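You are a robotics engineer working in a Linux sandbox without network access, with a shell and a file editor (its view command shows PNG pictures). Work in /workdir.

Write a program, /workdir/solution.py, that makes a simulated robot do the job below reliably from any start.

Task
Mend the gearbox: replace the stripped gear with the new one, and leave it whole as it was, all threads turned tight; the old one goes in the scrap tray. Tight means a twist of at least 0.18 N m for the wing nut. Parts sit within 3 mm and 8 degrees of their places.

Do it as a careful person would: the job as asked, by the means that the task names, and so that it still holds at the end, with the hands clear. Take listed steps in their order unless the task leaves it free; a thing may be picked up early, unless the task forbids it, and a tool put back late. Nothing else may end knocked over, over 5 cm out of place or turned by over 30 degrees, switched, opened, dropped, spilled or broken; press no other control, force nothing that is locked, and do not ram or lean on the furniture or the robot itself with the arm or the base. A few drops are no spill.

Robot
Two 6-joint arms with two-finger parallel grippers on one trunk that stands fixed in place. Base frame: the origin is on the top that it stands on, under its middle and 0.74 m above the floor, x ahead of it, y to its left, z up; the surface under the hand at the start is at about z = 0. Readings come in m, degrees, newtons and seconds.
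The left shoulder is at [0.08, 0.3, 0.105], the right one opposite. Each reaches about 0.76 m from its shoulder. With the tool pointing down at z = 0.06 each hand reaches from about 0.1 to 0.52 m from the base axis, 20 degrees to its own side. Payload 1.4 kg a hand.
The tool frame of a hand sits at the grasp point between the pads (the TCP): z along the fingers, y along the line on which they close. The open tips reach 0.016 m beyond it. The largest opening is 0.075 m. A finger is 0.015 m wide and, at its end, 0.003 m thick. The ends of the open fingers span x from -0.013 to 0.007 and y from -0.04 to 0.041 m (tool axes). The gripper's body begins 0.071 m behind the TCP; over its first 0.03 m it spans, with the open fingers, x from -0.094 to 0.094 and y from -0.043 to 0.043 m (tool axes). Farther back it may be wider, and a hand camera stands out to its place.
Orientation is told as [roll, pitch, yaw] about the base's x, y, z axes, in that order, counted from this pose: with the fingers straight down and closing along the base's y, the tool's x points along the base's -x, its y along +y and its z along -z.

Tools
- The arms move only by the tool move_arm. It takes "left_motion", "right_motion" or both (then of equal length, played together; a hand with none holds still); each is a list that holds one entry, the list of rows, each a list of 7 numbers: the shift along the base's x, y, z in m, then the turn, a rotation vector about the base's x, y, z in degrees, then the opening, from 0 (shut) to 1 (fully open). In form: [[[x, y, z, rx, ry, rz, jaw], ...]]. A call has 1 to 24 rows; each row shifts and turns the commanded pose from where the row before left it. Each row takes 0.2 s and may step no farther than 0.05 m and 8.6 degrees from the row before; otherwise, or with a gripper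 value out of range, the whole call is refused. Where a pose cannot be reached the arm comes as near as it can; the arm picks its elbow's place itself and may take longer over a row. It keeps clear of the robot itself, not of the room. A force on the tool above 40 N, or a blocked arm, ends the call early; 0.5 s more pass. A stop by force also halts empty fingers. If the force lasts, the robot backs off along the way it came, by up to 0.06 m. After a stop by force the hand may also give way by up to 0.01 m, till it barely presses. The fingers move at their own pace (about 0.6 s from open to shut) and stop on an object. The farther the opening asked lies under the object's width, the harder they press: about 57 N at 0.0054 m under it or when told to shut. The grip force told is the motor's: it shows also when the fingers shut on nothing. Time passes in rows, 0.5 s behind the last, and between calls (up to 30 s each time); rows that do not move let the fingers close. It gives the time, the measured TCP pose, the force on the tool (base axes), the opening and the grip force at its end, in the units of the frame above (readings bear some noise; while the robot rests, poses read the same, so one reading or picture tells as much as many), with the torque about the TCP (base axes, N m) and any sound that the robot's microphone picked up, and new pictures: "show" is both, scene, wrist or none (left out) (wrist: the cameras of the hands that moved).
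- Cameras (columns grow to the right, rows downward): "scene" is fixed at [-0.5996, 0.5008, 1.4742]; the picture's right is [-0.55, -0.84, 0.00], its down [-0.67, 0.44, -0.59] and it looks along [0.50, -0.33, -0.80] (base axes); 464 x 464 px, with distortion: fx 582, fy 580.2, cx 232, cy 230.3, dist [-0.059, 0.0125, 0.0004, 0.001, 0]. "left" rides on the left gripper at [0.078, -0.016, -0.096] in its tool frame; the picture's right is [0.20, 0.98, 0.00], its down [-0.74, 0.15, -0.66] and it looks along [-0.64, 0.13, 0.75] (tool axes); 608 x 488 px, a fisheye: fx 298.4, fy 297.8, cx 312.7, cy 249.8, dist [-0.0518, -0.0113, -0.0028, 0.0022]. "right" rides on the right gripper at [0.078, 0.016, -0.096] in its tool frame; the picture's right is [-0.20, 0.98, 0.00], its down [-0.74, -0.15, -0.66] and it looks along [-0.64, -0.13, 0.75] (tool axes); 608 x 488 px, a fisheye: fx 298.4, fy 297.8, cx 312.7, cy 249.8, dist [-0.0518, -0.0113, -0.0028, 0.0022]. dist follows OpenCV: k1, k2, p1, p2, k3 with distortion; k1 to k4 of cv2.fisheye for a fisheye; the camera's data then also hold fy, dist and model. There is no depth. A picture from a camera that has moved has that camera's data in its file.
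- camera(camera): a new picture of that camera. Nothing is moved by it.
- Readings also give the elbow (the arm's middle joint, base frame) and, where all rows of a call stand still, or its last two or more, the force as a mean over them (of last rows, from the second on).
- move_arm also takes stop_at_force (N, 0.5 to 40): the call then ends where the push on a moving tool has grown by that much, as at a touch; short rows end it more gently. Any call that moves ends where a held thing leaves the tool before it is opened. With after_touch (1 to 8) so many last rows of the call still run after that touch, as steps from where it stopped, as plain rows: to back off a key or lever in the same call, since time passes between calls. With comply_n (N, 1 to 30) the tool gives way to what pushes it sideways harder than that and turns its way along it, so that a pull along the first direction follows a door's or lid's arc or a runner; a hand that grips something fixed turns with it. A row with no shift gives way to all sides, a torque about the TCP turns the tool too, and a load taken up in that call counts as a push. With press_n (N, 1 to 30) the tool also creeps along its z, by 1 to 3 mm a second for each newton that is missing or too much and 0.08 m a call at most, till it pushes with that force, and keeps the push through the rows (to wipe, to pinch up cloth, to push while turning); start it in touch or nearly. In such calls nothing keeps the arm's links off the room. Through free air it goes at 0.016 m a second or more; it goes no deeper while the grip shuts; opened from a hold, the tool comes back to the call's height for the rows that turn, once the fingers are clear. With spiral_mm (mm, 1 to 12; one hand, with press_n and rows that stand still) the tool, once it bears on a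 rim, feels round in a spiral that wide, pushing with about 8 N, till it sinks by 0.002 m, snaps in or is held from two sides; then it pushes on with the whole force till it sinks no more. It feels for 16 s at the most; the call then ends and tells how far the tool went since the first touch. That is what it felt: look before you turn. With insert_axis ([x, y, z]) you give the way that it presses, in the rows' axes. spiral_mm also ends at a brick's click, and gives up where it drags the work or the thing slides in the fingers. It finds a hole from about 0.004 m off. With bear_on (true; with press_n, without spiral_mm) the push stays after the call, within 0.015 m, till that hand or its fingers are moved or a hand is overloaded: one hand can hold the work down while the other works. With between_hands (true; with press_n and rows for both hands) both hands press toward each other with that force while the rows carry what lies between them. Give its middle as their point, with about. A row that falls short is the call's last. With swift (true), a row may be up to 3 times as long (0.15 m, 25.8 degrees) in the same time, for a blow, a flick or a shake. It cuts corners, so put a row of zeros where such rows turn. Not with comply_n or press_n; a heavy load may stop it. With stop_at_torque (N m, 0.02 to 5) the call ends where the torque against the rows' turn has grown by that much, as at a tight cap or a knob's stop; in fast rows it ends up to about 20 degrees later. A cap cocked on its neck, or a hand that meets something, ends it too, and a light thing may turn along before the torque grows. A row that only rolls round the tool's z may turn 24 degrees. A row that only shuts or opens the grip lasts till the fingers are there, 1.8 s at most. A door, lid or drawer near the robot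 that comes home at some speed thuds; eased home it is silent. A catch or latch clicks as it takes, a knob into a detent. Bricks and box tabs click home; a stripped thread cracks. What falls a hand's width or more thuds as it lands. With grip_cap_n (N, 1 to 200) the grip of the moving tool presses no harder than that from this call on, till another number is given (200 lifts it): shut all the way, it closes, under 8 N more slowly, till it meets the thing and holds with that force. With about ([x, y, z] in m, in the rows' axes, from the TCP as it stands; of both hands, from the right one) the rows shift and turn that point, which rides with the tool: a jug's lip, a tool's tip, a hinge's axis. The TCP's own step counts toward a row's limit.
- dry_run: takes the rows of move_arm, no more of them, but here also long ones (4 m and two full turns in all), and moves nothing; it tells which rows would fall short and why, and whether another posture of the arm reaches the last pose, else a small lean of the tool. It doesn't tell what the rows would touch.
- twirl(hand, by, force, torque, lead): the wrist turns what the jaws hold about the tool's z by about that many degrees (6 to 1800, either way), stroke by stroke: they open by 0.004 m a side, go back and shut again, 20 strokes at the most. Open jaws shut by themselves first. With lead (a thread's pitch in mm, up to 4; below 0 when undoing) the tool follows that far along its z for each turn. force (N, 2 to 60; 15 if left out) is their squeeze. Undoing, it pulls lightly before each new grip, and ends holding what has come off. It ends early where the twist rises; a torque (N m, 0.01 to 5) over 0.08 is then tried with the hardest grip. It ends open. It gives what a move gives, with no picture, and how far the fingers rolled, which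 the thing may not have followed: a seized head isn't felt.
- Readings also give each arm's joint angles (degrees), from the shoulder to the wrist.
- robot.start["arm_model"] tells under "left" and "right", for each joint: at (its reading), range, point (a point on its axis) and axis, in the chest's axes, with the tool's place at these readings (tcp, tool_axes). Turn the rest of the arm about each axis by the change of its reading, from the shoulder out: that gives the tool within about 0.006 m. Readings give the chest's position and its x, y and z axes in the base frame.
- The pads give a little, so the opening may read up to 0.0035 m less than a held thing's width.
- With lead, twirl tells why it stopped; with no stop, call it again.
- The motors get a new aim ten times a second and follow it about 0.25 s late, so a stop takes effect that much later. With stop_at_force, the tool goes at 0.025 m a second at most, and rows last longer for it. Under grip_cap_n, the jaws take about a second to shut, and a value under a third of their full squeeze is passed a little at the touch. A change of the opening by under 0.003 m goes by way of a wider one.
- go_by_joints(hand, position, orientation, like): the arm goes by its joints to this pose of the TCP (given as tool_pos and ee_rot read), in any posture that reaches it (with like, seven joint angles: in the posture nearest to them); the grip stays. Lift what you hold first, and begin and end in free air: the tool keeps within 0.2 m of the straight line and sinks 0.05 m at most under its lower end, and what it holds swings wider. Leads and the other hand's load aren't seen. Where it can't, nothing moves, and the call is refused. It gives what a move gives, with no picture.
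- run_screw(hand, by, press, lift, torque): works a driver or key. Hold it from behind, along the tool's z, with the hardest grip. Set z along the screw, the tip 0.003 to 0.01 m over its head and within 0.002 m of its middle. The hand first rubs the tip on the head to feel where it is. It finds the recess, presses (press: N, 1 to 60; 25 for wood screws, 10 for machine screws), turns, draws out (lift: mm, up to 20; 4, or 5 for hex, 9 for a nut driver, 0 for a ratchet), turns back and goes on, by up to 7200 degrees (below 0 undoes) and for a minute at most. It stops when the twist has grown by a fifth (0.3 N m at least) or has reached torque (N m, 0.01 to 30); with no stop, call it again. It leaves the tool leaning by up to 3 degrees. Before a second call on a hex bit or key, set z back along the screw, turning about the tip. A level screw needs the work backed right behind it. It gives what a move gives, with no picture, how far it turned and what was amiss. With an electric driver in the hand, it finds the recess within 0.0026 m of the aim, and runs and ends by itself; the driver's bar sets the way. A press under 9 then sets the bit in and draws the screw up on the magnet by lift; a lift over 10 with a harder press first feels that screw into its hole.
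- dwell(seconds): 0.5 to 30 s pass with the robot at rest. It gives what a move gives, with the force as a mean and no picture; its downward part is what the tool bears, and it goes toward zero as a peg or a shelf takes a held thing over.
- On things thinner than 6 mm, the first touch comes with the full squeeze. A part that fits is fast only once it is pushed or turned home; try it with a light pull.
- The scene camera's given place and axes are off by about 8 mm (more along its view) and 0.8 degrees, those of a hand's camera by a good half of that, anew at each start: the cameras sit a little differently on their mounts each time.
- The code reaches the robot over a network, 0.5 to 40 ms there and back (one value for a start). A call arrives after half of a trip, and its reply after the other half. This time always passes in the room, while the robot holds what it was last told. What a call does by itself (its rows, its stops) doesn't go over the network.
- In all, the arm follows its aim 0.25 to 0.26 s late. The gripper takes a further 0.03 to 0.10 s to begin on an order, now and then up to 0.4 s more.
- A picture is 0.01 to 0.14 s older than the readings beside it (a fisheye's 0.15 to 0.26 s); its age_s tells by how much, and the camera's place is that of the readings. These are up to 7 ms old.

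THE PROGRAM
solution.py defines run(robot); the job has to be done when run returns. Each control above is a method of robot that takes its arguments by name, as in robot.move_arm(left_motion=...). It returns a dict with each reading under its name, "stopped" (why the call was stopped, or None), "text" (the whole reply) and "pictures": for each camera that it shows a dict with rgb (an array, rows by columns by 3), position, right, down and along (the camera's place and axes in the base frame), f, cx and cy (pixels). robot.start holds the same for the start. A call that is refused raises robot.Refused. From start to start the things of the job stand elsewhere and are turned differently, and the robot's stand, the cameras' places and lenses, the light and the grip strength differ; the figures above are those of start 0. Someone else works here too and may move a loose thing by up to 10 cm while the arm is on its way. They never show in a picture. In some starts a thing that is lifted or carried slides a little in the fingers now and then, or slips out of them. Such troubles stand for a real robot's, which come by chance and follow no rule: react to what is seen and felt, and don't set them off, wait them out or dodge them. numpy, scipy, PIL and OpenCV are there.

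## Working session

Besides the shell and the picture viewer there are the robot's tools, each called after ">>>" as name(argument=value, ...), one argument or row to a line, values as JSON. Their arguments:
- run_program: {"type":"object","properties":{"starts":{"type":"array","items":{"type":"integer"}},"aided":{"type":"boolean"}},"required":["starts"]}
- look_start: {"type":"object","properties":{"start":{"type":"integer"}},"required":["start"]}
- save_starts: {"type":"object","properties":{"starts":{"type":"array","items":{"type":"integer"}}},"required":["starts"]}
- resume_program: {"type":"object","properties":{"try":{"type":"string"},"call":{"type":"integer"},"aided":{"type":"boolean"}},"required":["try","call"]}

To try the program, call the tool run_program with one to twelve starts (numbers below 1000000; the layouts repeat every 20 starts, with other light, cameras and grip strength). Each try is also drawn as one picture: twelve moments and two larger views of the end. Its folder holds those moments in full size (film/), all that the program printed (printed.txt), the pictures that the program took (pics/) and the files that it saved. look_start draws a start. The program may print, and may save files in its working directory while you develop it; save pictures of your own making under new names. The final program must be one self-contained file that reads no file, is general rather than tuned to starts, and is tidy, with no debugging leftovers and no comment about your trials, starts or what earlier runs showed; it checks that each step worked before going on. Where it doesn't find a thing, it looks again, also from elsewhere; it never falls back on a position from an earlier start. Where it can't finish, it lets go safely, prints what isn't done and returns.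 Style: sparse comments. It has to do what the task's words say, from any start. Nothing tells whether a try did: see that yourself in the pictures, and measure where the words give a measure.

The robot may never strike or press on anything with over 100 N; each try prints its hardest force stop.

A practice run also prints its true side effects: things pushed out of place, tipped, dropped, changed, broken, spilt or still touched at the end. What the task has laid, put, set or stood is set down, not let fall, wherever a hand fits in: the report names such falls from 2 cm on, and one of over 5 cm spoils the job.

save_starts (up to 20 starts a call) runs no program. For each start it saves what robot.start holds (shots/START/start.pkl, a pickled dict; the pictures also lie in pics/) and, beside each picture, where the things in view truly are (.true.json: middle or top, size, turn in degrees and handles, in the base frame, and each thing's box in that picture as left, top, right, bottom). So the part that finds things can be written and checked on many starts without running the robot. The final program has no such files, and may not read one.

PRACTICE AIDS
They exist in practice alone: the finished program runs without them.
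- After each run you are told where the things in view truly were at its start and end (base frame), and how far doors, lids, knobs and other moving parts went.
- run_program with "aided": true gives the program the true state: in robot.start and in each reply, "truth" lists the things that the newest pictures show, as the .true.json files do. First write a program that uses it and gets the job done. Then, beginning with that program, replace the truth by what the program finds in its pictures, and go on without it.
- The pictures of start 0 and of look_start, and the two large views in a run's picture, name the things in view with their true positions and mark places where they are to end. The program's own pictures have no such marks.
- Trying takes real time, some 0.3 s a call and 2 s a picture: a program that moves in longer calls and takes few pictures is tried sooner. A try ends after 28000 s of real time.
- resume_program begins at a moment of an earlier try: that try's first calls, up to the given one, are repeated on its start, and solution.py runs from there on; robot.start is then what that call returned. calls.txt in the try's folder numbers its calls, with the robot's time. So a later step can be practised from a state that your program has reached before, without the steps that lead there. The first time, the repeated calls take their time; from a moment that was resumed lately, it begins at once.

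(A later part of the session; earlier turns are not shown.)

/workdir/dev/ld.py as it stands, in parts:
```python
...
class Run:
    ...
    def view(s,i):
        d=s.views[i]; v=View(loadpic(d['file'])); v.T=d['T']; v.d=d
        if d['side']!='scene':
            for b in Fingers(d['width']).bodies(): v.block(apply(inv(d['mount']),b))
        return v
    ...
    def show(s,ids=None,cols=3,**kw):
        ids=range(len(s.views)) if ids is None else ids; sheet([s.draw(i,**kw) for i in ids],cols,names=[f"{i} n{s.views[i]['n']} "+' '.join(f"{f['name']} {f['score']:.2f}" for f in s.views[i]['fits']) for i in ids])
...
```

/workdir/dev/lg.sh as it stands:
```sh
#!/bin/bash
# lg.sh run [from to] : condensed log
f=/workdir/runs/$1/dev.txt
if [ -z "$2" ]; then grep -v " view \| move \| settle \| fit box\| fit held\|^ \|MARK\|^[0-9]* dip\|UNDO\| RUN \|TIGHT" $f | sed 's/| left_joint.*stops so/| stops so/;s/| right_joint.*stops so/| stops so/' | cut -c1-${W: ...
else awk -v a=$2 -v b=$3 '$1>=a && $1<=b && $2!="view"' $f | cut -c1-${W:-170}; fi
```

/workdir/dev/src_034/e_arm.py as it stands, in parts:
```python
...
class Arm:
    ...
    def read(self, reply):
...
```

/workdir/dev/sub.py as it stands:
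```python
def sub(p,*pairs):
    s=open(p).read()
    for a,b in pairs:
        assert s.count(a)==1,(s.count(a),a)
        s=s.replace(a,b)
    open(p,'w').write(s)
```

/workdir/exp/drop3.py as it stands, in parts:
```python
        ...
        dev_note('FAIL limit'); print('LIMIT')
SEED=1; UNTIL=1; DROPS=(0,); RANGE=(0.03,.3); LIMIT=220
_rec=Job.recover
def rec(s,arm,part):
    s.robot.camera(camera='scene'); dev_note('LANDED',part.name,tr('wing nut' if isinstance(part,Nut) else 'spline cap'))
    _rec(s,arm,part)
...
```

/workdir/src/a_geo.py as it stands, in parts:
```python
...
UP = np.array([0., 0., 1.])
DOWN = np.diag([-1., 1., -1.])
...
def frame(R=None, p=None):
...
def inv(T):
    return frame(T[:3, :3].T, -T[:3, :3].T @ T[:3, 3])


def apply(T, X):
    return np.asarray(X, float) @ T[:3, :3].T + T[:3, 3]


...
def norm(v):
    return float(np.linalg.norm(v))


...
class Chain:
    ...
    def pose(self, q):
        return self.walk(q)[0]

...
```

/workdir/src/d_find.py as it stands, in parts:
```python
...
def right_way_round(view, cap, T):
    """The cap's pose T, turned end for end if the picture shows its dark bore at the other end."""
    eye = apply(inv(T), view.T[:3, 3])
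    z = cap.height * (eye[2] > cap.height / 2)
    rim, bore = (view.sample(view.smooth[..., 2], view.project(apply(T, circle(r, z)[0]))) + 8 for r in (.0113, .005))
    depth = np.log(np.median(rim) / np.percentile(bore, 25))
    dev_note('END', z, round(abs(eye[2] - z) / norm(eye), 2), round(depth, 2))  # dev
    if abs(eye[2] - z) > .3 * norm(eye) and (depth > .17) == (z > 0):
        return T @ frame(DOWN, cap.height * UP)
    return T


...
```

```bash
cd /workdir; for s in 1 2 3 4 5 6; do echo "=== $s"; W=150 dev/lg.sh 036_start$s | sed -n '/DROP/,$p' | head -60; done
```

```text
=== 1
43 DROP cap 10 13 0.258
44 LOST cap [-0.1264  0.004   0.048 ] th: 0.0751
right_grasp_force: 0.0
right_joint angles: [-27.2, 1.5, 0.0, 97.8, 76.1, 91.4, 1.4]
right_elbow: [0.084, -0.3122, 0.3691]
left joints allow a turn about the tool's z of: [100.0, -150.0]
chest position: [0.0001, 0.0001, 0.105]
chest axes: [[1.0, 0.0, 0.0], [0.0, 1.0, 0.0], [0.0, 0.0, 1.0]]
45 LANDED cap [([0.187, 0.08, 0.016], -138.0, 0)]
47 ANCHOR [ 0.2 -0.1  0.1] [ 0.   0.1  0.  -0.1  0.   0.   0. ] None
49 fit shaft cap 0.12 124 [ 0.92  0.86  3.07 -0.35  0.45  0.  ]
49 fit fallen cap 0.93 122 [-122.03  -18.99   -1.17   -0.69    0.61   -0.  ]
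49 END 0.032 0.85 -0.0
49 fit cap 0.91 122 [-122.53  -19.52   -0.98   -0.2     0.16   -0.  ]
51 fit cap 0.82 124 [-122.62  -19.     -0.2    -0.1     0.32    0.  ]
52 GRASP True [ -1.   1.  22.  -1.  -3. -40.] lean 3 clear 1
54 fit cap 0.85 124 [-122.99  -18.72    0.73   -0.13    0.21   -0.  ]
56 fit cap 0.85 125 [-123.16  -19.02    0.37    0.09    0.12   -0.  ]
62 HELD 0.1
70 fit cap 0.88 124 [-127.95    0.89   -0.2    -0.06    0.4    -0.  ]
70 DONE
70 real 257 sim 104.3
=== 2
44 DROP cap 14 17 0.141
45 LOST cap [-0.1205 -0.0217  0.0491]  0.0749
right_grasp_force: 0.1
right_joint angles: [-30.4, -0.9, 0.0, 100.2, 76.5, 90.7, -0.3]
right_elbow: [0.073, -0.3079, 0.3689]
left joints allow a turn about the tool's z of: [90.0, -160.0]
chest position: [-0.0001, 0.0001, 0.105]
chest axes: [[1.0, 0.0, 0.0], [0.0, 1.0, 0.0], [0.0, 0.0, 1.0]]
46 LANDED cap [([0.178, 0.06, 0.02], -130.0, 45)]
48 ANCHOR [0.8 0.9 0.7] [-0.2 -0.1  0.  -0.1  0.2  0.1  0. ] None
50 fit shaft cap 0.1 124 [ 0.02 -0.21  1.59  0.08  0.03  0.  ]
50 fit fallen cap 0.91 80 [-147.49  -30.75 -147.11 -179.44   -0.      3.63]
50 END 0.0 0.92 -0.01
50 fit cap 0.85 81 [-144.06  -31.82   -0.07   -0.01    0.31   -0.  ]
52 fit cap 0.89 124 [-145.37  -31.55    1.43   -0.06   -0.2    -0.  ]
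53 GRASP True [-1. -0. 22.  0.  0.  6.] lean 0 clear 21
55 fit cap 0.85 122 [-144.04  -33.04    0.11    0.07    0.31   -0.  ]
57 fit cap 0.83 122 [-143.92  -32.08    0.22    0.11    0.46    0.  ]
63 HELD 0.7
71 fit cap 0.89 124 [-121.22  -34.64    0.58   -0.18    0.24    0.  ]
71 DONE
71 real 279 sim 111.5
=== 3
43 DROP cap 8 14 0.277
44 LOST cap [-0.0134  0.1899  0.0564]  0.075
right_grasp_force: 0.1
right_joint angles: [-32.6, 1.7, 0.0, 97.5, 77.4, 91.4, -3.9]
right_elbow: [0.0839, -0.315, 0.3691]
left joints allow a turn about the tool's z of: [120.0, -120.0]
chest position: [-0.0001, -0.0001, 0.1049]
chest axes: [[1.0, 0.0, 0.0], [0.0, 1.0, 0.0], [0.0, 0.0, 1.0]]
45 LANDED cap [([0.322, 0.248, 0.014], -25.0, 90)]
47 ANCHOR [0.  0.3 0.2] [-0.1  0.   0.   0.   0.   0.   0.1] None
49 fit fallen cap 0.02 124 [-15.06 195.61  -2.35  -2.69  -0.59  31.68]
49 fit fallen cap 0.73 95 [-69.55  82.01 -70.33  77.71 -44.18   7.22]
49 END 0.0 0.07 0.0
51 fit fallen cap 0.75 124 [-69.66  82.09 -72.34  78.9  -44.88   7.14]
51 END 0.032 0.01 -0.05
52 GRASP False [  2.   7.  19. -38.  51.  66.] lean 35 clear 3
54 fit fallen cap 0.89 122 [-67.72  81.69 -75.78  79.2  -44.39   7.71]
54 END 0.032 0.61 0.09
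56 fit fallen cap 0.84 121 [-68.    82.1  -75.47  78.73 -44.66   7.26]
56 END 0.032 0.69 0.06
60 SHORT time_s: 90.5 | left_tool_pos: [0.3243, 0.2459, 0.0195] | left_ee_rot: [-17.9, -29.0, 73.2] | left_force: [0.9, -1.0, 0.5] | left_moment: [-0.
63 ANCHOR [ 1.6 -0.8  0.4] [ 0.   0.   0.   0.  -0.4  0.   0.1] None
65 fit fallen cap 0.8 124 [-57.48  80.83 -74.01  80.42 -44.18   8.46]
65 END 0.032 0.01 -0.01
66 GRASP False [  5.   8.  10. -49.  88.  43.] lean 6 clear 21
68 fit fallen cap 0.65 124 [-57.59  79.43 -73.69  79.85 -43.91   8.45]
68 END 0.032 0.23 0.07
70 fit fallen cap 0.63 123 [-58.16  80.41 -77.2   80.26 -44.99   7.65]
70 END 0.032 0.28 0.05
74 HELD 1.4
82 fit fallen cap 0.7 98 [ 16.65 241.94 -74.38 -73.75  54.58   9.97]
82 END 0.0 0.08 -0.17
84 fit fallen cap 0.7 126 [ 15.58 243.14 -70.64 -72.27  52.84  10.65]
84 END 0.0 0.19 0.09
85 GRASP False [ -6.  -5.  21.  20. -50.  40.] lean 37 clear 62
87 fit fallen cap 0.69 97 [ 16.38 242.37 -73.08 -73.17  53.74  10.37]
87 END 0.0 0.09 -0.2
89 fit fallen cap 0.63 96 [ 17.51 244.14 -72.88 -71.42  52.93  10.08]
89 END 0.032 0.09 -0.16
93 HELD 3.4
101 fit fallen cap 0.89 124 [ -19.24  189.48 -145.98  179.98    0.     -0.95]
101 END 0.0 0.56 1.18
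103 fit fallen cap 0.91 124 [ -18.94  189.88 -145.41 -179.56    0.     -0.05]
103 END 0.0 0.92 0.98
104 GRASP False [  3.  -0.  -6. 176.  -2.  35.] lean 22 clear 41
106 fit fallen cap 0.92 122 [ -19.53  190.2  -144.86 -179.47    0.      0.37]
106 END 0.0 0.96 0.94
108 fit fallen cap 0.83 120 [ -18.95  189.19 -145.25 -179.54    0.      0.38]
108 END 0.0 0.96 1.03
114 HELD 0.7
122 fit fallen cap 0.86 124 [ 54.82 215.41 -72.2  -24.45  85.02   4.91]
122 END 0.0 0.69 0.76
124 fit fallen cap 0.78 126 [ 54.06 215.87 -70.61 -24.84  84.44   5.45]
124 END 0.0 0.33 0.37
125 GRASP False [ -8.   0.  20.  -1. -60.  -1.] lean 31 clear 66
127 fit fallen cap 0.63 126 [ 54.84 213.46 -68.7  -23.63  83.63   4.59]
127 END 0.0 0.02 0.02
129 fit fallen cap 0.6 125 [ 55.01 212.38 -70.92 -23.88  85.21   4.37]
129 END 0.0 0.03 -0.03
135 HELD 0.4
=== 4
46 DROP cap 9 12 0.142
47 LOST cap [-0.1214 -0.0171  0.0469] th: 0.0
right_grasp_force: 34.7
right_joint angles: [68.4, 9.7, 0.0, 111.5, 54.1, 92.4, -12.9]
right_elbow: [0.084, -0.2399, 0.3651]
right joints allow a turn about the tool's z of: [140.0, -110.0]
chest position: [-0.0001, 0.0, 0.1051]
chest axes: [[1.0, 0.0, 0.0], [0.0, 1.0, 0.0], [0.0, 0.0, 1.0]]
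48 LANDED cap [([0.173, -0.072, 0.016], -39.0, 0)]
50 ANCHOR [ 0.7 -0.1  0.1] [-0.1 -0.1  0.   0.   0.1  0.1  0. ] None
52 fit shaft cap 0.1 124 [ 0.12 -0.49  7.74  0.21  0.01  0.  ]
52 fit fallen cap 0.0 0 [0. 0. 0. 0. 0. 0.]
54 fit fallen cap 0.05 124 [-112.05  -17.      4.62    1.72    2.82   37.87]
54 fit fallen cap 0.84 123 [-175.07  -20.84   -2.07   -0.43    0.63   -0.  ]
54 END 0.032 0.86 0.0
54 fit cap 0.82 122 [-175.64  -21.48   -1.01   -0.07    0.12   -0.  ]
55 GRASP True [-1. -1. 22.  0.  0. 43.] lean 0 clear 15
57 fit cap 0.81 124 [-177.54  -22.62    0.82   -0.12    0.11    0.  ]
59 fit cap 0.76 124 [-177.69  -22.38   -0.2    -0.16    0.09   -0.  ]
65 HELD 0.3
73 fit cap 0.76 124 [-120.81  -13.12   -0.06   -0.27    0.08   -0.  ]
73 DONE
73 real 277 sim 111.2
=== 5
44 DROP cap 10 24 0.27
45 LOST cap [0.0617 0.3178 0.0978] dth: 0.0751
right_grasp_force: 0.1
right_joint angles: [-30.2, -1.0, 0.0, 100.0, 76.7, 89.6, 1.1]
right_elbow: [0.0729, -0.3079, 0.3691]
left joints allow a turn about the tool's z of: [120.0, -120.0]
chest position: [0.0, -0.0, 0.1052]
chest axes: [[1.0, 0.0, 0.0], [0.0, 1.0, 0.0], [0.0, 0.0, 1.0]]
46 LANDED cap [([0.329, 0.357, 0.016], -35.0, 0)]
48 ANCHOR [ 0.  -0.2  0.1] [0. 0. 0. 0. 0. 0. 0.] None
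50 fit fallen cap 0.03 124 [ 69.07 313.87   0.9    3.9    0.59  67.88]
50 fit fallen cap 0.91 124 [ 69.28 255.98   0.72   0.74  -0.1   -0.  ]
50 END 0.032 0.8 0.01
50 fit cap 0.9 124 [ 69.36 256.48   0.77   0.34  -0.01  -0.  ]
51 GRASP True [ -1.   1.  22.  -1.  -2. -46.] lean 2 clear 9
53 fit cap 0.93 124 [ 68.92 258.2    1.64   0.15  -0.05  -0.  ]
55 fit cap 0.88 124 [ 68.78 259.77   2.24   0.18  -0.03  -0.  ]
61 HELD 0.5
70 fit cap 0.84 123 [-176.19  491.21    6.5     0.44    0.02   -0.  ]
70 DONE
70 real 259 sim 104.3
=== 6
45 DROP cap 15 19 0.203
46 LOST cap [-0.0015  0.1603  0.0495] dth: 0.075
right_grasp_force: 0.0
right_joint angles: [-73.1, -4.3, 0.0, 102.5, 74.4, 90.2, -2.7]
right_elbow: [0.06, -0.3001, 0.3679]
left joints allow a turn about the tool's z of: [160.0, -80.0]
chest position: [0.0001, -0.0, 0.1049]
chest axes: [[1.0, 0.0, 0.0], [0.0, 1.0, 0.0], [0.0, 0.0, 1.0]]
47 LANDED cap [([0.238, 0.172, 0.02], -18.0, 28)]
49 ANCHOR [ 1.2 -1.1  0. ] [ 0.1  0.   0.   0.  -0.4  0.1  0. ] None
51 fit shaft cap 0.11 124 [ 0.4  -0.11  4.1   0.08  0.19  0.  ]
51 fit fallen cap 0.0 0 [ 0. -0. -0.  0.  0.  0.]
53 fit fallen cap 0.09 123 [ -1.46 159.47  -3.87   2.67  -1.12  59.91]
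53 fit fallen cap 0.71 124 [-76.49 163.89 -73.91  30.48 -85.41  -2.83]
53 END 0.032 0.17 0.27
55 fit fallen cap 0.66 124 [-76.45 163.94 -74.91  29.98 -85.62  -3.38]
55 END 0.032 0.14 0.07
56 GRASP False [ 6.  2. 20. -9. 52. 18.] lean 38 clear 12
58 fit fallen cap 0.82 122 [-73.82 166.15 -76.72  29.86 -86.1   -3.64]
58 END 0.032 0.66 0.8
60 fit fallen cap 0.7 126 [ 65.61 209.67 -68.41   1.86  85.63  32.59]
60 END 0.0 0.17 0.36
61 GRASP False [ -8.   2.  20.  -6. -60. -10.] lean 26 clear 0
63 fit fallen cap 0.63 121 [ 65.39 205.94 -69.25   4.96  89.33  29.14]
63 END 0.0 0.01 0.04
65 fit fallen cap 0.62 125 [ 65.73 206.16 -70.89   5.08  90.47  28.87]
65 END 0.0 0.0 0.02
70 HELD 0.7
78 fit fallen cap 0.89 124 [ -13.64  166.18 -147.14  179.98    0.      0.24]
78 END 0.0 0.61 -0.0
78 fit cap 0.88 124 [-13.83 166.21   0.78  -0.01  -0.06  -0.  ]
80 fit cap 0.92 123 [-14.99 167.98   0.22  -0.03  -0.01   0.  ]
81 GRASP True [   1.    2.   23.   -5.   -3. -116.] lean 5 clear 5
83 fit cap 0.84 124 [-15.08 168.26   0.93   0.15  -0.09   0.  ]
85 fit cap 0.78 124 [-14.8  167.95   0.64   0.52   0.07   0.  ]
89 HELD 0.7
97 fit cap 0.91 124 [ -7.26 166.8    0.21   0.02   0.11  -0.  ]
97 DONE
97 real 388 sim 153.5
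```

```bash
cd /workdir && W=200 dev/lg.sh 036_start3 52 84 | grep -v "fit box"; W=150 dev/lg.sh 036_start3 | sed -n '/^135/,$p'; grep -a "^60 SHORT" runs/036_start3/dev.txt
```

```text
52 GRASP False [  2.   7.  19. -38.  51.  66.] lean 35 clear 3
53 move 18 [-0.02 -0.78  0.21 -0.02  0.35  0.23] [ 0.1  1.3  2.7  0.  -0.8  0.4] [0.4, 0.1, 2.7] 
54 fit fallen cap 0.89 122 [-67.72  81.69 -75.78  79.2  -44.39   7.71]
54 END 0.032 0.61 0.09
55 move 4 [-0.02  0.81  0.1  -1.13  0.2   0.54] [ 3.5 -0.5 -2.3 -0.2 -0.6  0.7] [-2.0, 0.8, 7.3] 
56 fit fallen cap 0.84 121 [-68.    82.1  -75.47  78.73 -44.66   7.26]
56 END 0.032 0.69 0.06
56 settle [ 3.2 -0.4 -6.  -0.4 -0.3  0. ]
57 settle [ 2.9 -0.8 -5.7 -0.8 -0.4  0.1]
58 settle [ 2.7 -1.  -5.5 -1.2 -1.1  0.1]
60 SHORT time_s: 90.5 | left_tool_pos: [0.3243, 0.2459, 0.0195] | left_ee_rot: [-17.9, -29.0, 73.2] | left_force: [0.9, -1.0, 0.5] | left_moment: [-0.05, -0.06, 0.02] | left_width: 0.0355 | left_grasp
62 move 5 [ 0.13  0.58 -0.26 -0.1   0.06  0.06] [ 1.3 -1.2 -1.   0.1  0.2 -0.1] [-0.8, 0.0, -2.8] 
63 ANCHOR [ 1.6 -0.8  0.4] [ 0.   0.   0.   0.  -0.4  0.   0.1] None
64 move 18 [ 0.13 -0.92  0.05  1.65  0.08 -1.01] [-8.   1.3  5.6  0.2  0.8 -1.5] [1.2, -0.5, 2.8] 
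65 fit fallen cap 0.8 124 [-57.48  80.83 -74.01  80.42 -44.18   8.46]
65 END 0.032 0.01 -0.01
66 GRASP False [  5.   8.  10. -49.  88.  43.] lean 6 clear 21
67 move 14 [ 0.04 -0.   -0.25  0.93 -0.33  0.24] [-2.6 -1.6  1.7 -0.4  0.8  0.2] [-0.7, 0.3, 1.9] 
68 fit fallen cap 0.65 124 [-57.59  79.43 -73.69  79.85 -43.91   8.45]
68 END 0.032 0.23 0.07
69 move 4 [-0.06  0.01 -0.16  0.87 -0.37 -0.56] [-3.2 -0.7  1.3 -0.5  0.7 -0.6] [-0.5, 1.1, 2.8] 
70 fit fallen cap 0.63 123 [-58.16  80.41 -77.2   80.26 -44.99   7.65]
70 END 0.032 0.28 0.05
70 settle [-2.9 -1.3 -3.9  0.3  0.6 -1.6]
71 settle [-0.6 -0.2 -0.   1.  -0.2  0. ]
73 fit held 0.62 78 [ 1.05  0.58  0.04  0.46  0.22 -0.  ]
74 move 4 [-0.01 -0.17  0.22  0.11  0.01 -0.02] [-1.6  0.  -0.1  0.   0.2 -0. ] [-0.5, -0.5, -2.4] 
74 HELD 1.4
76 move 10 [ 0.05 -0.04 -0.34  0.2   0.19  0.34] [1.  0.2 1.  0.4 0.1 0.2] [-0.4, 0.7, 1.6] 
77 fit held 0.63 78 [0.58 0.01 0.1  0.11 0.31 0.  ]
78 move 6 [ 0.28  0.74  0.93 -1.43  0.52 -0.23] [-2.6 -1.  -9.5  0.4  0.3 -0.9] [2.5, 2.5, 5.5] 
81 move 5 [-0.09 -0.28  0.53  0.2  -0.16 -0.11] [-2.7 -0.6  0.9 -0.3  0.3  0.1] [0.0, -1.2, -1.5] 
82 fit fallen cap 0.7 98 [ 16.65 241.94 -74.38 -73.75  54.58   9.97]
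82 END 0.0 0.08 -0.17
83 move 16 [ 0.24  0.    0.42  0.11  0.36 -0.44] [-2.3  0.3 -1.5  0.5  0.5 -0.9] [0.5, 0.9, 1.8] 
84 fit fallen cap 0.7 126 [ 15.58 243.14 -70.64 -72.27  52.84  10.65]
84 END 0.0 0.19 0.09
135 HELD 0.4
143 fit fallen cap 0.77 125 [-18.08 192.45   1.81  -1.61   2.38  -0.  ]
143 END 0.032 0.46 0.02
143 fit cap 0.82 125 [-21.41 189.78   1.94   0.3   -0.01   0.  ]
145 fit cap 0.89 124 [-20.66 190.     0.53   0.1    0.09  -0.  ]
146 GRASP True [ -2.   1.  23.  -2.  -6. -31.] lean 6 clear 14
148 fit cap 0.91 124 [-20.24 188.9    1.6    0.02   0.08  -0.  ]
150 fit cap 0.85 124 [-20.35 189.13   1.64   0.18   0.2   -0.  ]
155 HELD 0.4
163 fit cap 0.88 124 [-14.13 189.82   0.95   0.04  -0.    -0.  ]
163 DONE
163 real 587 sim 239.0
60 SHORT time_s: 90.5 | left_tool_pos: [0.3243, 0.2459, 0.0195] | left_ee_rot: [-17.9, -29.0, 73.2] | left_force: [0.9, -1.0, 0.5] | left_moment: [-0.05, -0.06, 0.02] | left_width: 0.0355 | left_grasp_force: 0.1 | left_joint angles: [20.4, -10.9, 0.0, 141.8, 30.7, 118.7, 84.2] | left joints allow a turn about the tool's z of: [220.0, -30.0] | stops so far: 1, the hardest at 40 N | stopped in row 1 (left hand): the force on the tool passed its limit at 40 N (the readings are from after the stop); the commanded pose is now the measured one
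```

```bash
cd /workdir && cat dev/ld.py; grep " view " runs/036_start3/dev.txt | awk '{printf "%s:%s ", $1,$3}'
```

```text
import sys,json,glob,pickle,os,time
for _f in sorted(glob.glob('/workdir/src/[a-e]_*.py')): exec(compile(open(_f).read(),_f,'exec'))
np.set_printoptions(precision=4,suppress=True,linewidth=200)
def loadpic(f):
    d=json.load(open(f[:-4]+'.json')); d['rgb']=cv2.imread(f)[:,:,::-1].copy(); return d
def shot(s): return pickle.load(open(f'/workdir/shots/{s}/start.pkl','rb'))
def truth(s):
    out={}
    for c in ['left','right','scene']:
        for t in json.load(open(f'/workdir/shots/{s}/pics/000_{c}.true.json'))['things']: out.setdefault(t['name'],t); out[t['name']].update(t)
    return out
def draw(view,fits=(),sc=2,blind=False,flip=True,crop=None,shapes=(),gam=1):
    rgb=view.rgb if gam==1 else (255*(view.rgb/255.)**gam).astype(np.uint8)
    im=cv2.resize(rgb[:,:,::-1],None,fx=sc,fy=sc,interpolation=cv2.INTER_CUBIC)
    if blind:
        c,_=cv2.findContours(cv2.resize(view.blind,None,fx=sc,fy=sc,interpolation=cv2.INTER_NEAREST),cv2.RETR_LIST,cv2.CHAIN_APPROX_NONE); cv2.drawContours(im,c,-1,(255,255,0),1)
    for F in fits:
        if F is None or not F.count or not F.edges.count: continue
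        e=F.edges
        for u,w in zip(view.pixels(apply(F.C,e.X)),F.merit):
            p=(u+.5)*sc-.5; cv2.circle(im,tuple((p*8).astype(int)),8,(0,255,0) if w>.3 else (0,0,255),-1,cv2.LINE_AA,3)
    for X in shapes:
        for u in view.project(X):
            p=(u+.5)*sc-.5; cv2.circle(im,tuple((p*8).astype(int)),6,(255,0,255),-1,cv2.LINE_AA,3)
    if crop is not None:
        (u,v),h=crop; im=cv2.getRectSubPix(im,(int(2*h*sc),int(2*h*sc)),(float((u+.5)*sc-.5),float((v+.5)*sc-.5)))
    return np.ascontiguousarray(im[::-1,::-1]) if flip and view.fisheye else im
def sheet(ims,cols,out='/tmp/m.png',names=None):
    h=max(i.shape[0] for i in ims); w=max(i.shape[1] for i in ims); rows=(len(ims)+cols-1)//cols
    M=np.zeros((rows*h,cols*w,3),np.uint8)
    for k,i in enumerate(ims):
        i=i.copy()
        if names: cv2.putText(i,str(names[k]),(3,14),0,.5,(0,255,255),1)
        M[k//cols*h:k//cols*h+i.shape[0],k%cols*w:k%cols*w+i.shape[1]]=i
    cv2.imwrite(out,M)
def dev_note(*a): pass
def dev_view(*a): pass
def dev_fit(*a): pass
def lastrun(k=-1): return sorted(glob.glob('/workdir/runs/*'),key=os.path.getmtime)[k]
class Run:
    def __init__(s,run):
        s.dir=run if run.startswith('/') else '/workdir/runs/'+run.replace('runs/',''); d=pickle.load(open(s.dir+'/log.pkl','rb')); s.log=d['log']; s.views=d['views']
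        fs={c:sorted(glob.glob(f'{s.dir}/pics/*_{c}.png'),key=lambda f:int(os.path.basename(f).split('_')[0])) for c in ['left','right','scene']}
        for c in fs:
            vs=[v for v in s.views if v['side']==c]
            for v,f in zip(vs[::-1],fs[c][::-1]): v['file']=f
    def view(s,i):
        d=s.views[i]; v=View(loadpic(d['file'])); v.T=d['T']; v.d=d
        if d['side']!='scene':
            for b in Fingers(d['width']).bodies(): v.block(apply(inv(d['mount']),b))
        return v
    def draw(s,i,sc=1,fits=True,at=None,h=120,gam=1,shapes=()):
        v=s.view(i); im=draw(v,(),sc,flip=False,gam=gam,shapes=shapes)
        for f in v.d['fits'] if fits else []:
            for u,w in zip(f['uv'],f['merit']):
                p=(u+.5)*sc-.5; cv2.circle(im,tuple((p*8).astype(int)),7,((0,255,0) if f['name']=='box' else (255,255,0)) if w>.3 else (0,0,255),-1,cv2.LINE_AA,3)
        if at is not None:
            u=v.project(np.array(at,float)) if len(at)==3 else at; im=cv2.getRectSubPix(im,(int(2*h*sc),int(2*h*sc)),(float((u[0]+.5)*sc-.5),float((u[1]+.5)*sc-.5)))
        return np.ascontiguousarray(im[::-1,::-1]) if v.fisheye else im
    def show(s,ids=None,cols=3,**kw):
        ids=range(len(s.views)) if ids is None else ids; sheet([s.draw(i,**kw) for i in ids],cols,names=[f"{i} n{s.views[i]['n']} "+' '.join(f"{f['name']} {f['score']:.2f}" for f in s.views[i]['fits']) for i in ids])
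def mark(f):
    if 'Job' not in globals(): exec(compile(open('/workdir/src/f_job.py').read(),'f_job','exec'),globals())
    class U(pickle.Unpickler):
        def persistent_load(s,k): return None if k=='robot' else globals()[k]
    return U(open(glob.glob('/workdir/runs/'+f)[0],'rb')).load()
3:0 5:1 7:2 9:3 11:4 13:5 15:6 18:7 20:8 22:9 24:10 26:11 28:12 30:13 32:14 34:15 36:16 40:17 42:18 49:19 51:20 54:21 56:22 65:23 68:24 70:25 73:26 77:27 82:28 84:29 87:30 89:31 92:32 96:33 101:34 103:35 106:36 108:37 113:38 117:39 122:40 124:41 127:42 129:43 134:44 138:45 143:46 145:47 148:48 150:49 154:50 158:51 163:52 
```

```bash
cd /workdir && python -c "
exec(open('dev/ld.py').read())
R=Run('036_start3'); R.show([20,21,22,23,25,26],cols=3,sc=1)"
```

```text
(no output)
```

View /tmp/m.png

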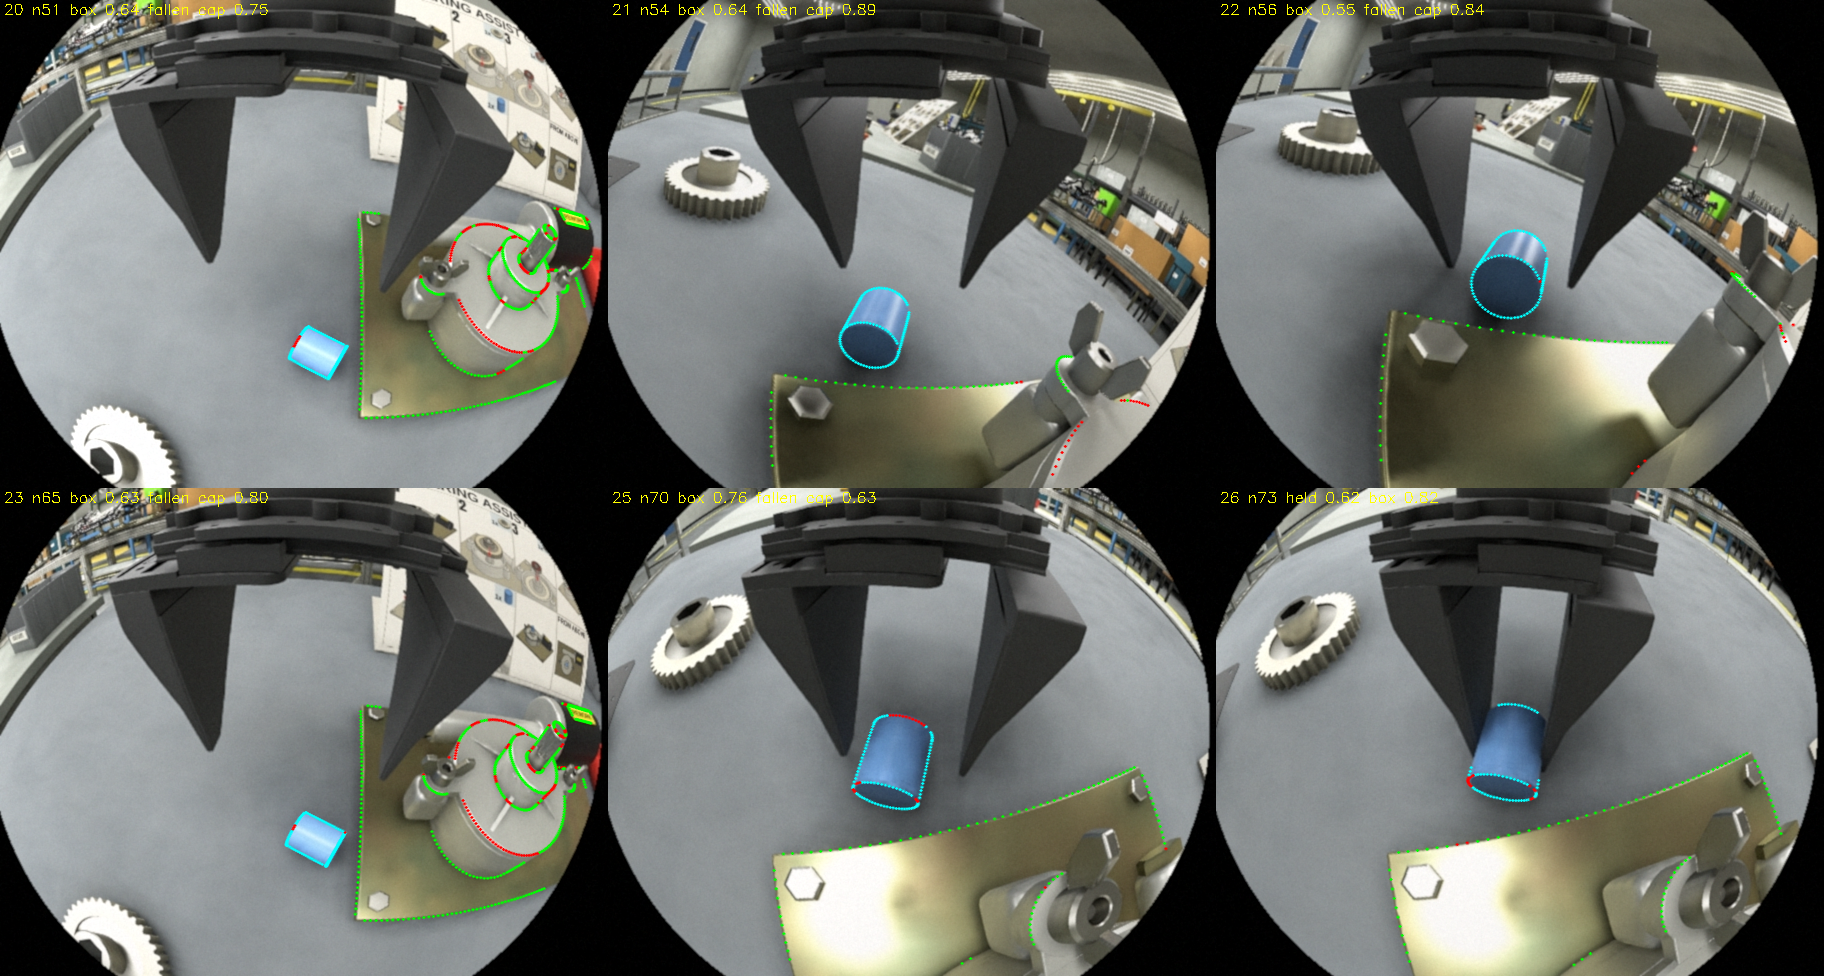

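```bash
cd /workdir && python - <<'EOF'
exec(open('dev/sub.py').read())
sub('src/d_find.py',('''    """The cap's pose T, turned end for end if the picture shows its dark bore at the other end."""
    eye = apply(inv(T), view.T[:3, 3])''','''    """The cap's pose T or its reverse, as its dark bore shows; where neither end shows, the one nearer its last pose."""
    eye = apply(inv(T), view.T[:3, 3])'''),
('''    if abs(eye[2] - z) > .3 * norm(eye) and (depth > .17) == (z > 0):
        return T @ frame(DOWN, cap.height * UP)
    return T
''','''    reverse = (depth > .17) == (z > 0) if abs(eye[2] - z) > .3 * norm(eye) else T[:3, 2] @ cap.pose[:3, 2] < 0
    return T @ frame(DOWN, cap.height * UP) if reverse else T
'''))
EOF
sed -e 's/^SEED=1; UNTIL=1; DROPS=(0,); RANGE=(0.03,.3); LIMIT=220/SEED=2; UNTIL=8; DROPS=(4,5,6,7); RANGE=(0.0,.3); LIMIT=620/' -e "s/tr('wing nut' if isinstance(part,Nut) else 'spline cap')/tr(part.name)/" exp/drop3.py > exp/drop4.py; tail -7 exp/drop4.py; python dev/build.py exp/drop4.py
```

```text
        dev_note('FAIL limit'); print('LIMIT')
SEED=2; UNTIL=8; DROPS=(4,5,6,7); RANGE=(0.0,.3); LIMIT=620
_rec=Job.recover
def rec(s,arm,part):
    s.robot.camera(camera='scene'); dev_note('LANDED',part.name,tr(part.name))
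    _rec(s,arm,part)
Job.recover=rec
```

>>> run_program(
  starts=[8,9,10,11,12,13],
  aided=true,
)

```text
start 8: the program ran to its end; ended at 947 s after 390 calls; force stops 0; side effects: sd worn was dropped, not set down; picture: runs/037_start8/film.png
truly, at the start (base frame, m): new gear middle [0.437, 0.369, 0.018], turned 110.0 degrees; gearbox cover middle [0.36, 0.1, 0.072], turned -90.0 degrees; wing nut middle [0.36, 0.173, 0.073], turned -90.0 degrees; wing nut middle [0.36, 0.027, 0.073], turned -90.0 degrees; spline cap middle [0.36, 0.1, 0.108], turned -90.0 degrees; scrap tray top [0.37, -0.22, 0.004], turned -90.0 degrees; scrap tray middle [0.37, -0.22, 0.015], turned -90.0 degrees; leaflet middle [0.685, 0.073, 0.133], turned -84.0 degrees; parts bin middle [0.715, -0.43, 0.063], turned -88.0 degrees
truly, at the end (base frame, m): 
FAIL the stripped gear is out of reach

start 9: the program ran to its end; ended at 662 s after 327 calls; force stops 0; side effects: none; picture: runs/037_start9/film.png
truly, at the start (base frame, m): new gear middle [0.263, 0.416, 0.018], turned 9.0 degrees; gearbox cover middle [0.36, 0.1, 0.072], turned -90.0 degrees; wing nut middle [0.36, 0.173, 0.073], turned -90.0 degrees; wing nut middle [0.36, 0.027, 0.073], turned -90.0 degrees; spline cap middle [0.36, 0.1, 0.108], turned -90.0 degrees; scrap tray top [0.37, -0.22, 0.004], turned -90.0 degrees; scrap tray middle [0.37, -0.22, 0.015], turned -90.0 degrees; parts bin middle [0.715, -0.43, 0.063], turned -88.0 degrees; leaflet middle [0.659, -0.029, 0.133], turned -79.0 degrees
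truly, at the end (base frame, m): new gear middle [0.263, 0.416, 0.018], turned 9.0 degrees; shaft bearing middle [0.094, 0.574, 0.006], turned 29.0 degrees; gearbox cover middle [0.17, 0.094, 0.016], turned -151.0 degrees; wing nut middle [0.304, 0.257, 0.01], turned 144.0 degrees; wing nut middle [0.215, 0.548, 0.01], turned -130.0 degrees; spline cap middle [0.349, 0.305, 0.016], turned -58.0 degrees; stripped gear middle [0.385, 0.069, 0.079], turned -160.0 degrees; scrap tray top [0.37, -0.22, 0.004], turned -90.0 degrees; scrap tray middle [0.37, -0.22, 0.015], turned -90.0 degrees; leaflet middle [0.659, -0.029, 0.133], turned -79.0 degrees
FAIL the stripped gear is out of reach

start 10: the program ran to its end; ended at 663 s after 343 calls; force stops 0; side effects: sd worn is still touched; sd worn was dropped, not set down; picture: runs/037_start10/film.png
truly, at the start (base frame, m): new gear middle [0.26, 0.182, 0.018], turned 27.0 degrees; gearbox cover middle [0.31, -0.05, 0.072], turned -90.0 degrees; wing nut middle [0.31, 0.023, 0.073], turned -90.0 degrees; wing nut middle [0.31, -0.123, 0.073], turned -90.0 degrees; spline cap middle [0.31, -0.05, 0.108], turned -90.0 degrees; scrap tray top [0.32, -0.37, 0.004], turned -90.0 degrees; scrap tray middle [0.32, -0.37, 0.015], turned -90.0 degrees; leaflet middle [0.631, -0.196, 0.133], turned -102.0 degrees; parts bin middle [0.665, -0.58, 0.063], turned -88.0 degrees
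truly, at the end (base frame, m): new gear middle [0.26, 0.182, 0.018], turned 27.0 degrees; shaft bearing middle [0.262, -0.52, 0.006], turned -83.0 degrees; gearbox cover middle [0.129, -0.546, 0.016], turned -166.0 degrees; wing nut middle [0.192, 0.098, 0.01], turned -81.0 degrees; wing nut middle [0.19, -0.121, 0.01], turned 167.0 degrees; spline cap middle [0.192, -0.05, 0.016], turned -52.0 degrees; stripped gear middle [0.078, -0.151, 0.045], turned 135.0 degrees; scrap tray top [0.32, -0.37, 0.004], turned -90.0 degrees; scrap tray middle [0.32, -0.37, 0.015], turned -90.0 degrees; leaflet middle [0.631, -0.196, 0.133], turned -102.0 degrees
FAIL the fingers do not get hold of the stripped gear

start 11: the program ran to its end; ended at 647 s after 322 calls; force stops 1, the hardest at 40 N; side effects: sd scrap was pushed out of place; sd scrap is still touched; sd worn was dropped, not set down; picture: runs/037_start11/film.png
truly, at the start (base frame, m): new gear middle [0.313, 0.246, 0.018], turned 108.0 degrees; gearbox cover middle [0.31, -0.05, 0.072], turned -90.0 degrees; wing nut middle [0.31, 0.023, 0.073], turned -90.0 degrees; wing nut middle [0.31, -0.123, 0.073], turned -90.0 degrees; spline cap middle [0.31, -0.05, 0.108], turned -90.0 degrees; scrap tray top [0.32, -0.37, 0.004], turned -90.0 degrees; scrap tray middle [0.32, -0.37, 0.015], turned -90.0 degrees; leaflet middle [0.605, -0.002, 0.133], turned -80.0 degrees; parts bin middle [0.665, -0.58, 0.063], turned -88.0 degrees
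truly, at the end (base frame, m): new gear middle [0.313, 0.246, 0.018], turned 108.0 degrees; shaft bearing middle [0.273, -0.68, 0.006], turned 136.0 degrees; gearbox cover middle [0.137, -0.552, 0.016], turned -166.0 degrees; wing nut middle [0.297, 0.125, 0.01], turned 128.0 degrees; wing nut middle [0.267, -0.189, 0.02], turned -158.0 degrees; spline cap middle [0.2, -0.06, 0.016], turned -35.0 degrees; stripped gear middle [0.148, -0.333, 0.018], turned 82.0 degrees; scrap tray top [0.311, -0.438, 0.004], turned -95.0 degrees; scrap tray middle [0.311, -0.438, 0.015], turned -95.0 degrees
FAIL the right hand cannot reach [-0.172 -0.281  0.136]

start 12: the program ran to its end; ended at 1040 s after 385 calls; force stops 0; side effects: sd worn was dropped, not set down; picture: runs/037_start12/film.png
truly, at the start (base frame, m): new gear middle [0.376, 0.345, 0.018], turned 30.0 degrees; gearbox cover middle [0.31, 0.1, 0.072], turned -90.0 degrees; wing nut middle [0.31, 0.173, 0.073], turned -90.0 degrees; wing nut middle [0.31, 0.027, 0.073], turned -90.0 degrees; spline cap middle [0.31, 0.1, 0.108], turned -90.0 degrees; scrap tray top [0.32, -0.22, 0.004], turned -90.0 degrees; scrap tray middle [0.32, -0.22, 0.015], turned -90.0 degrees; parts bin middle [0.665, -0.43, 0.063], turned -88.0 degrees; leaflet middle [0.563, -0.007, 0.133], turned -96.0 degrees
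truly, at the end (base frame, m): new gear middle [0.376, 0.345, 0.018], turned 30.0 degrees; shaft bearing middle [0.063, 0.577, 0.006], turned 106.0 degrees; gearbox cover middle [0.24, 0.511, 0.016], turned -41.0 degrees; wing nut middle [0.296, 0.253, 0.01], turned 169.0 degrees; wing nut middle [0.277, 0.335, 0.01], turned -13.0 degrees; spline cap middle [0.086, 0.267, 0.016], turned -41.0 degrees; stripped gear middle [0.17, 0.083, 0.018], turned -141.0 degrees; scrap tray top [0.32, -0.22, 0.004], turned -90.0 degrees; scrap tray middle [0.32, -0.22, 0.015], turned -90.0 degrees
FAIL the stripped gear is not to be seen

start 13: the program ran to its end; ended at 704 s after 367 calls; force stops 0; side effects: none; picture: runs/037_start13/film.png
truly, at the start (base frame, m): new gear middle [0.364, 0.242, 0.018], turned -126.0 degrees; gearbox cover middle [0.31, 0.0, 0.072], turned -90.0 degrees; wing nut middle [0.31, 0.073, 0.073], turned -90.0 degrees; wing nut middle [0.31, -0.073, 0.073], turned -90.0 degrees; spline cap middle [0.31, 0.0, 0.108], turned -90.0 degrees; scrap tray top [0.32, -0.32, 0.004], turned -90.0 degrees; scrap tray middle [0.32, -0.32, 0.015], turned -90.0 degrees; leaflet middle [0.61, -0.101, 0.133], turned -83.0 degrees; parts bin middle [0.665, -0.53, 0.063], turned -88.0 degrees
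truly, at the end (base frame, m): new gear middle [0.347, 0.253, 0.018], turned 121.0 degrees; shaft bearing middle [0.231, 0.168, 0.006], turned -175.0 degrees; gearbox cover middle [0.289, 0.433, 0.016], turned -60.0 degrees; wing nut middle [0.182, 0.067, 0.01], turned 141.0 degrees; wing nut middle [0.186, -0.078, 0.01], turned -134.0 degrees; spline cap middle [0.3, 0.151, 0.016], turned -93.0 degrees; stripped gear middle [0.321, -0.319, 0.022], turned 157.0 degrees; scrap tray top [0.32, -0.32, 0.004], turned -90.0 degrees; scrap tray middle [0.32, -0.32, 0.015], turned -90.0 degrees; leaflet middle [0.61, -0.101, 0.133], turned -83.0 degrees; parts bin middle [0.665, -0.53, 0.063], turned -88.0 degrees
FAIL the left hand cannot reach [0.053 0.277 0.025]
```

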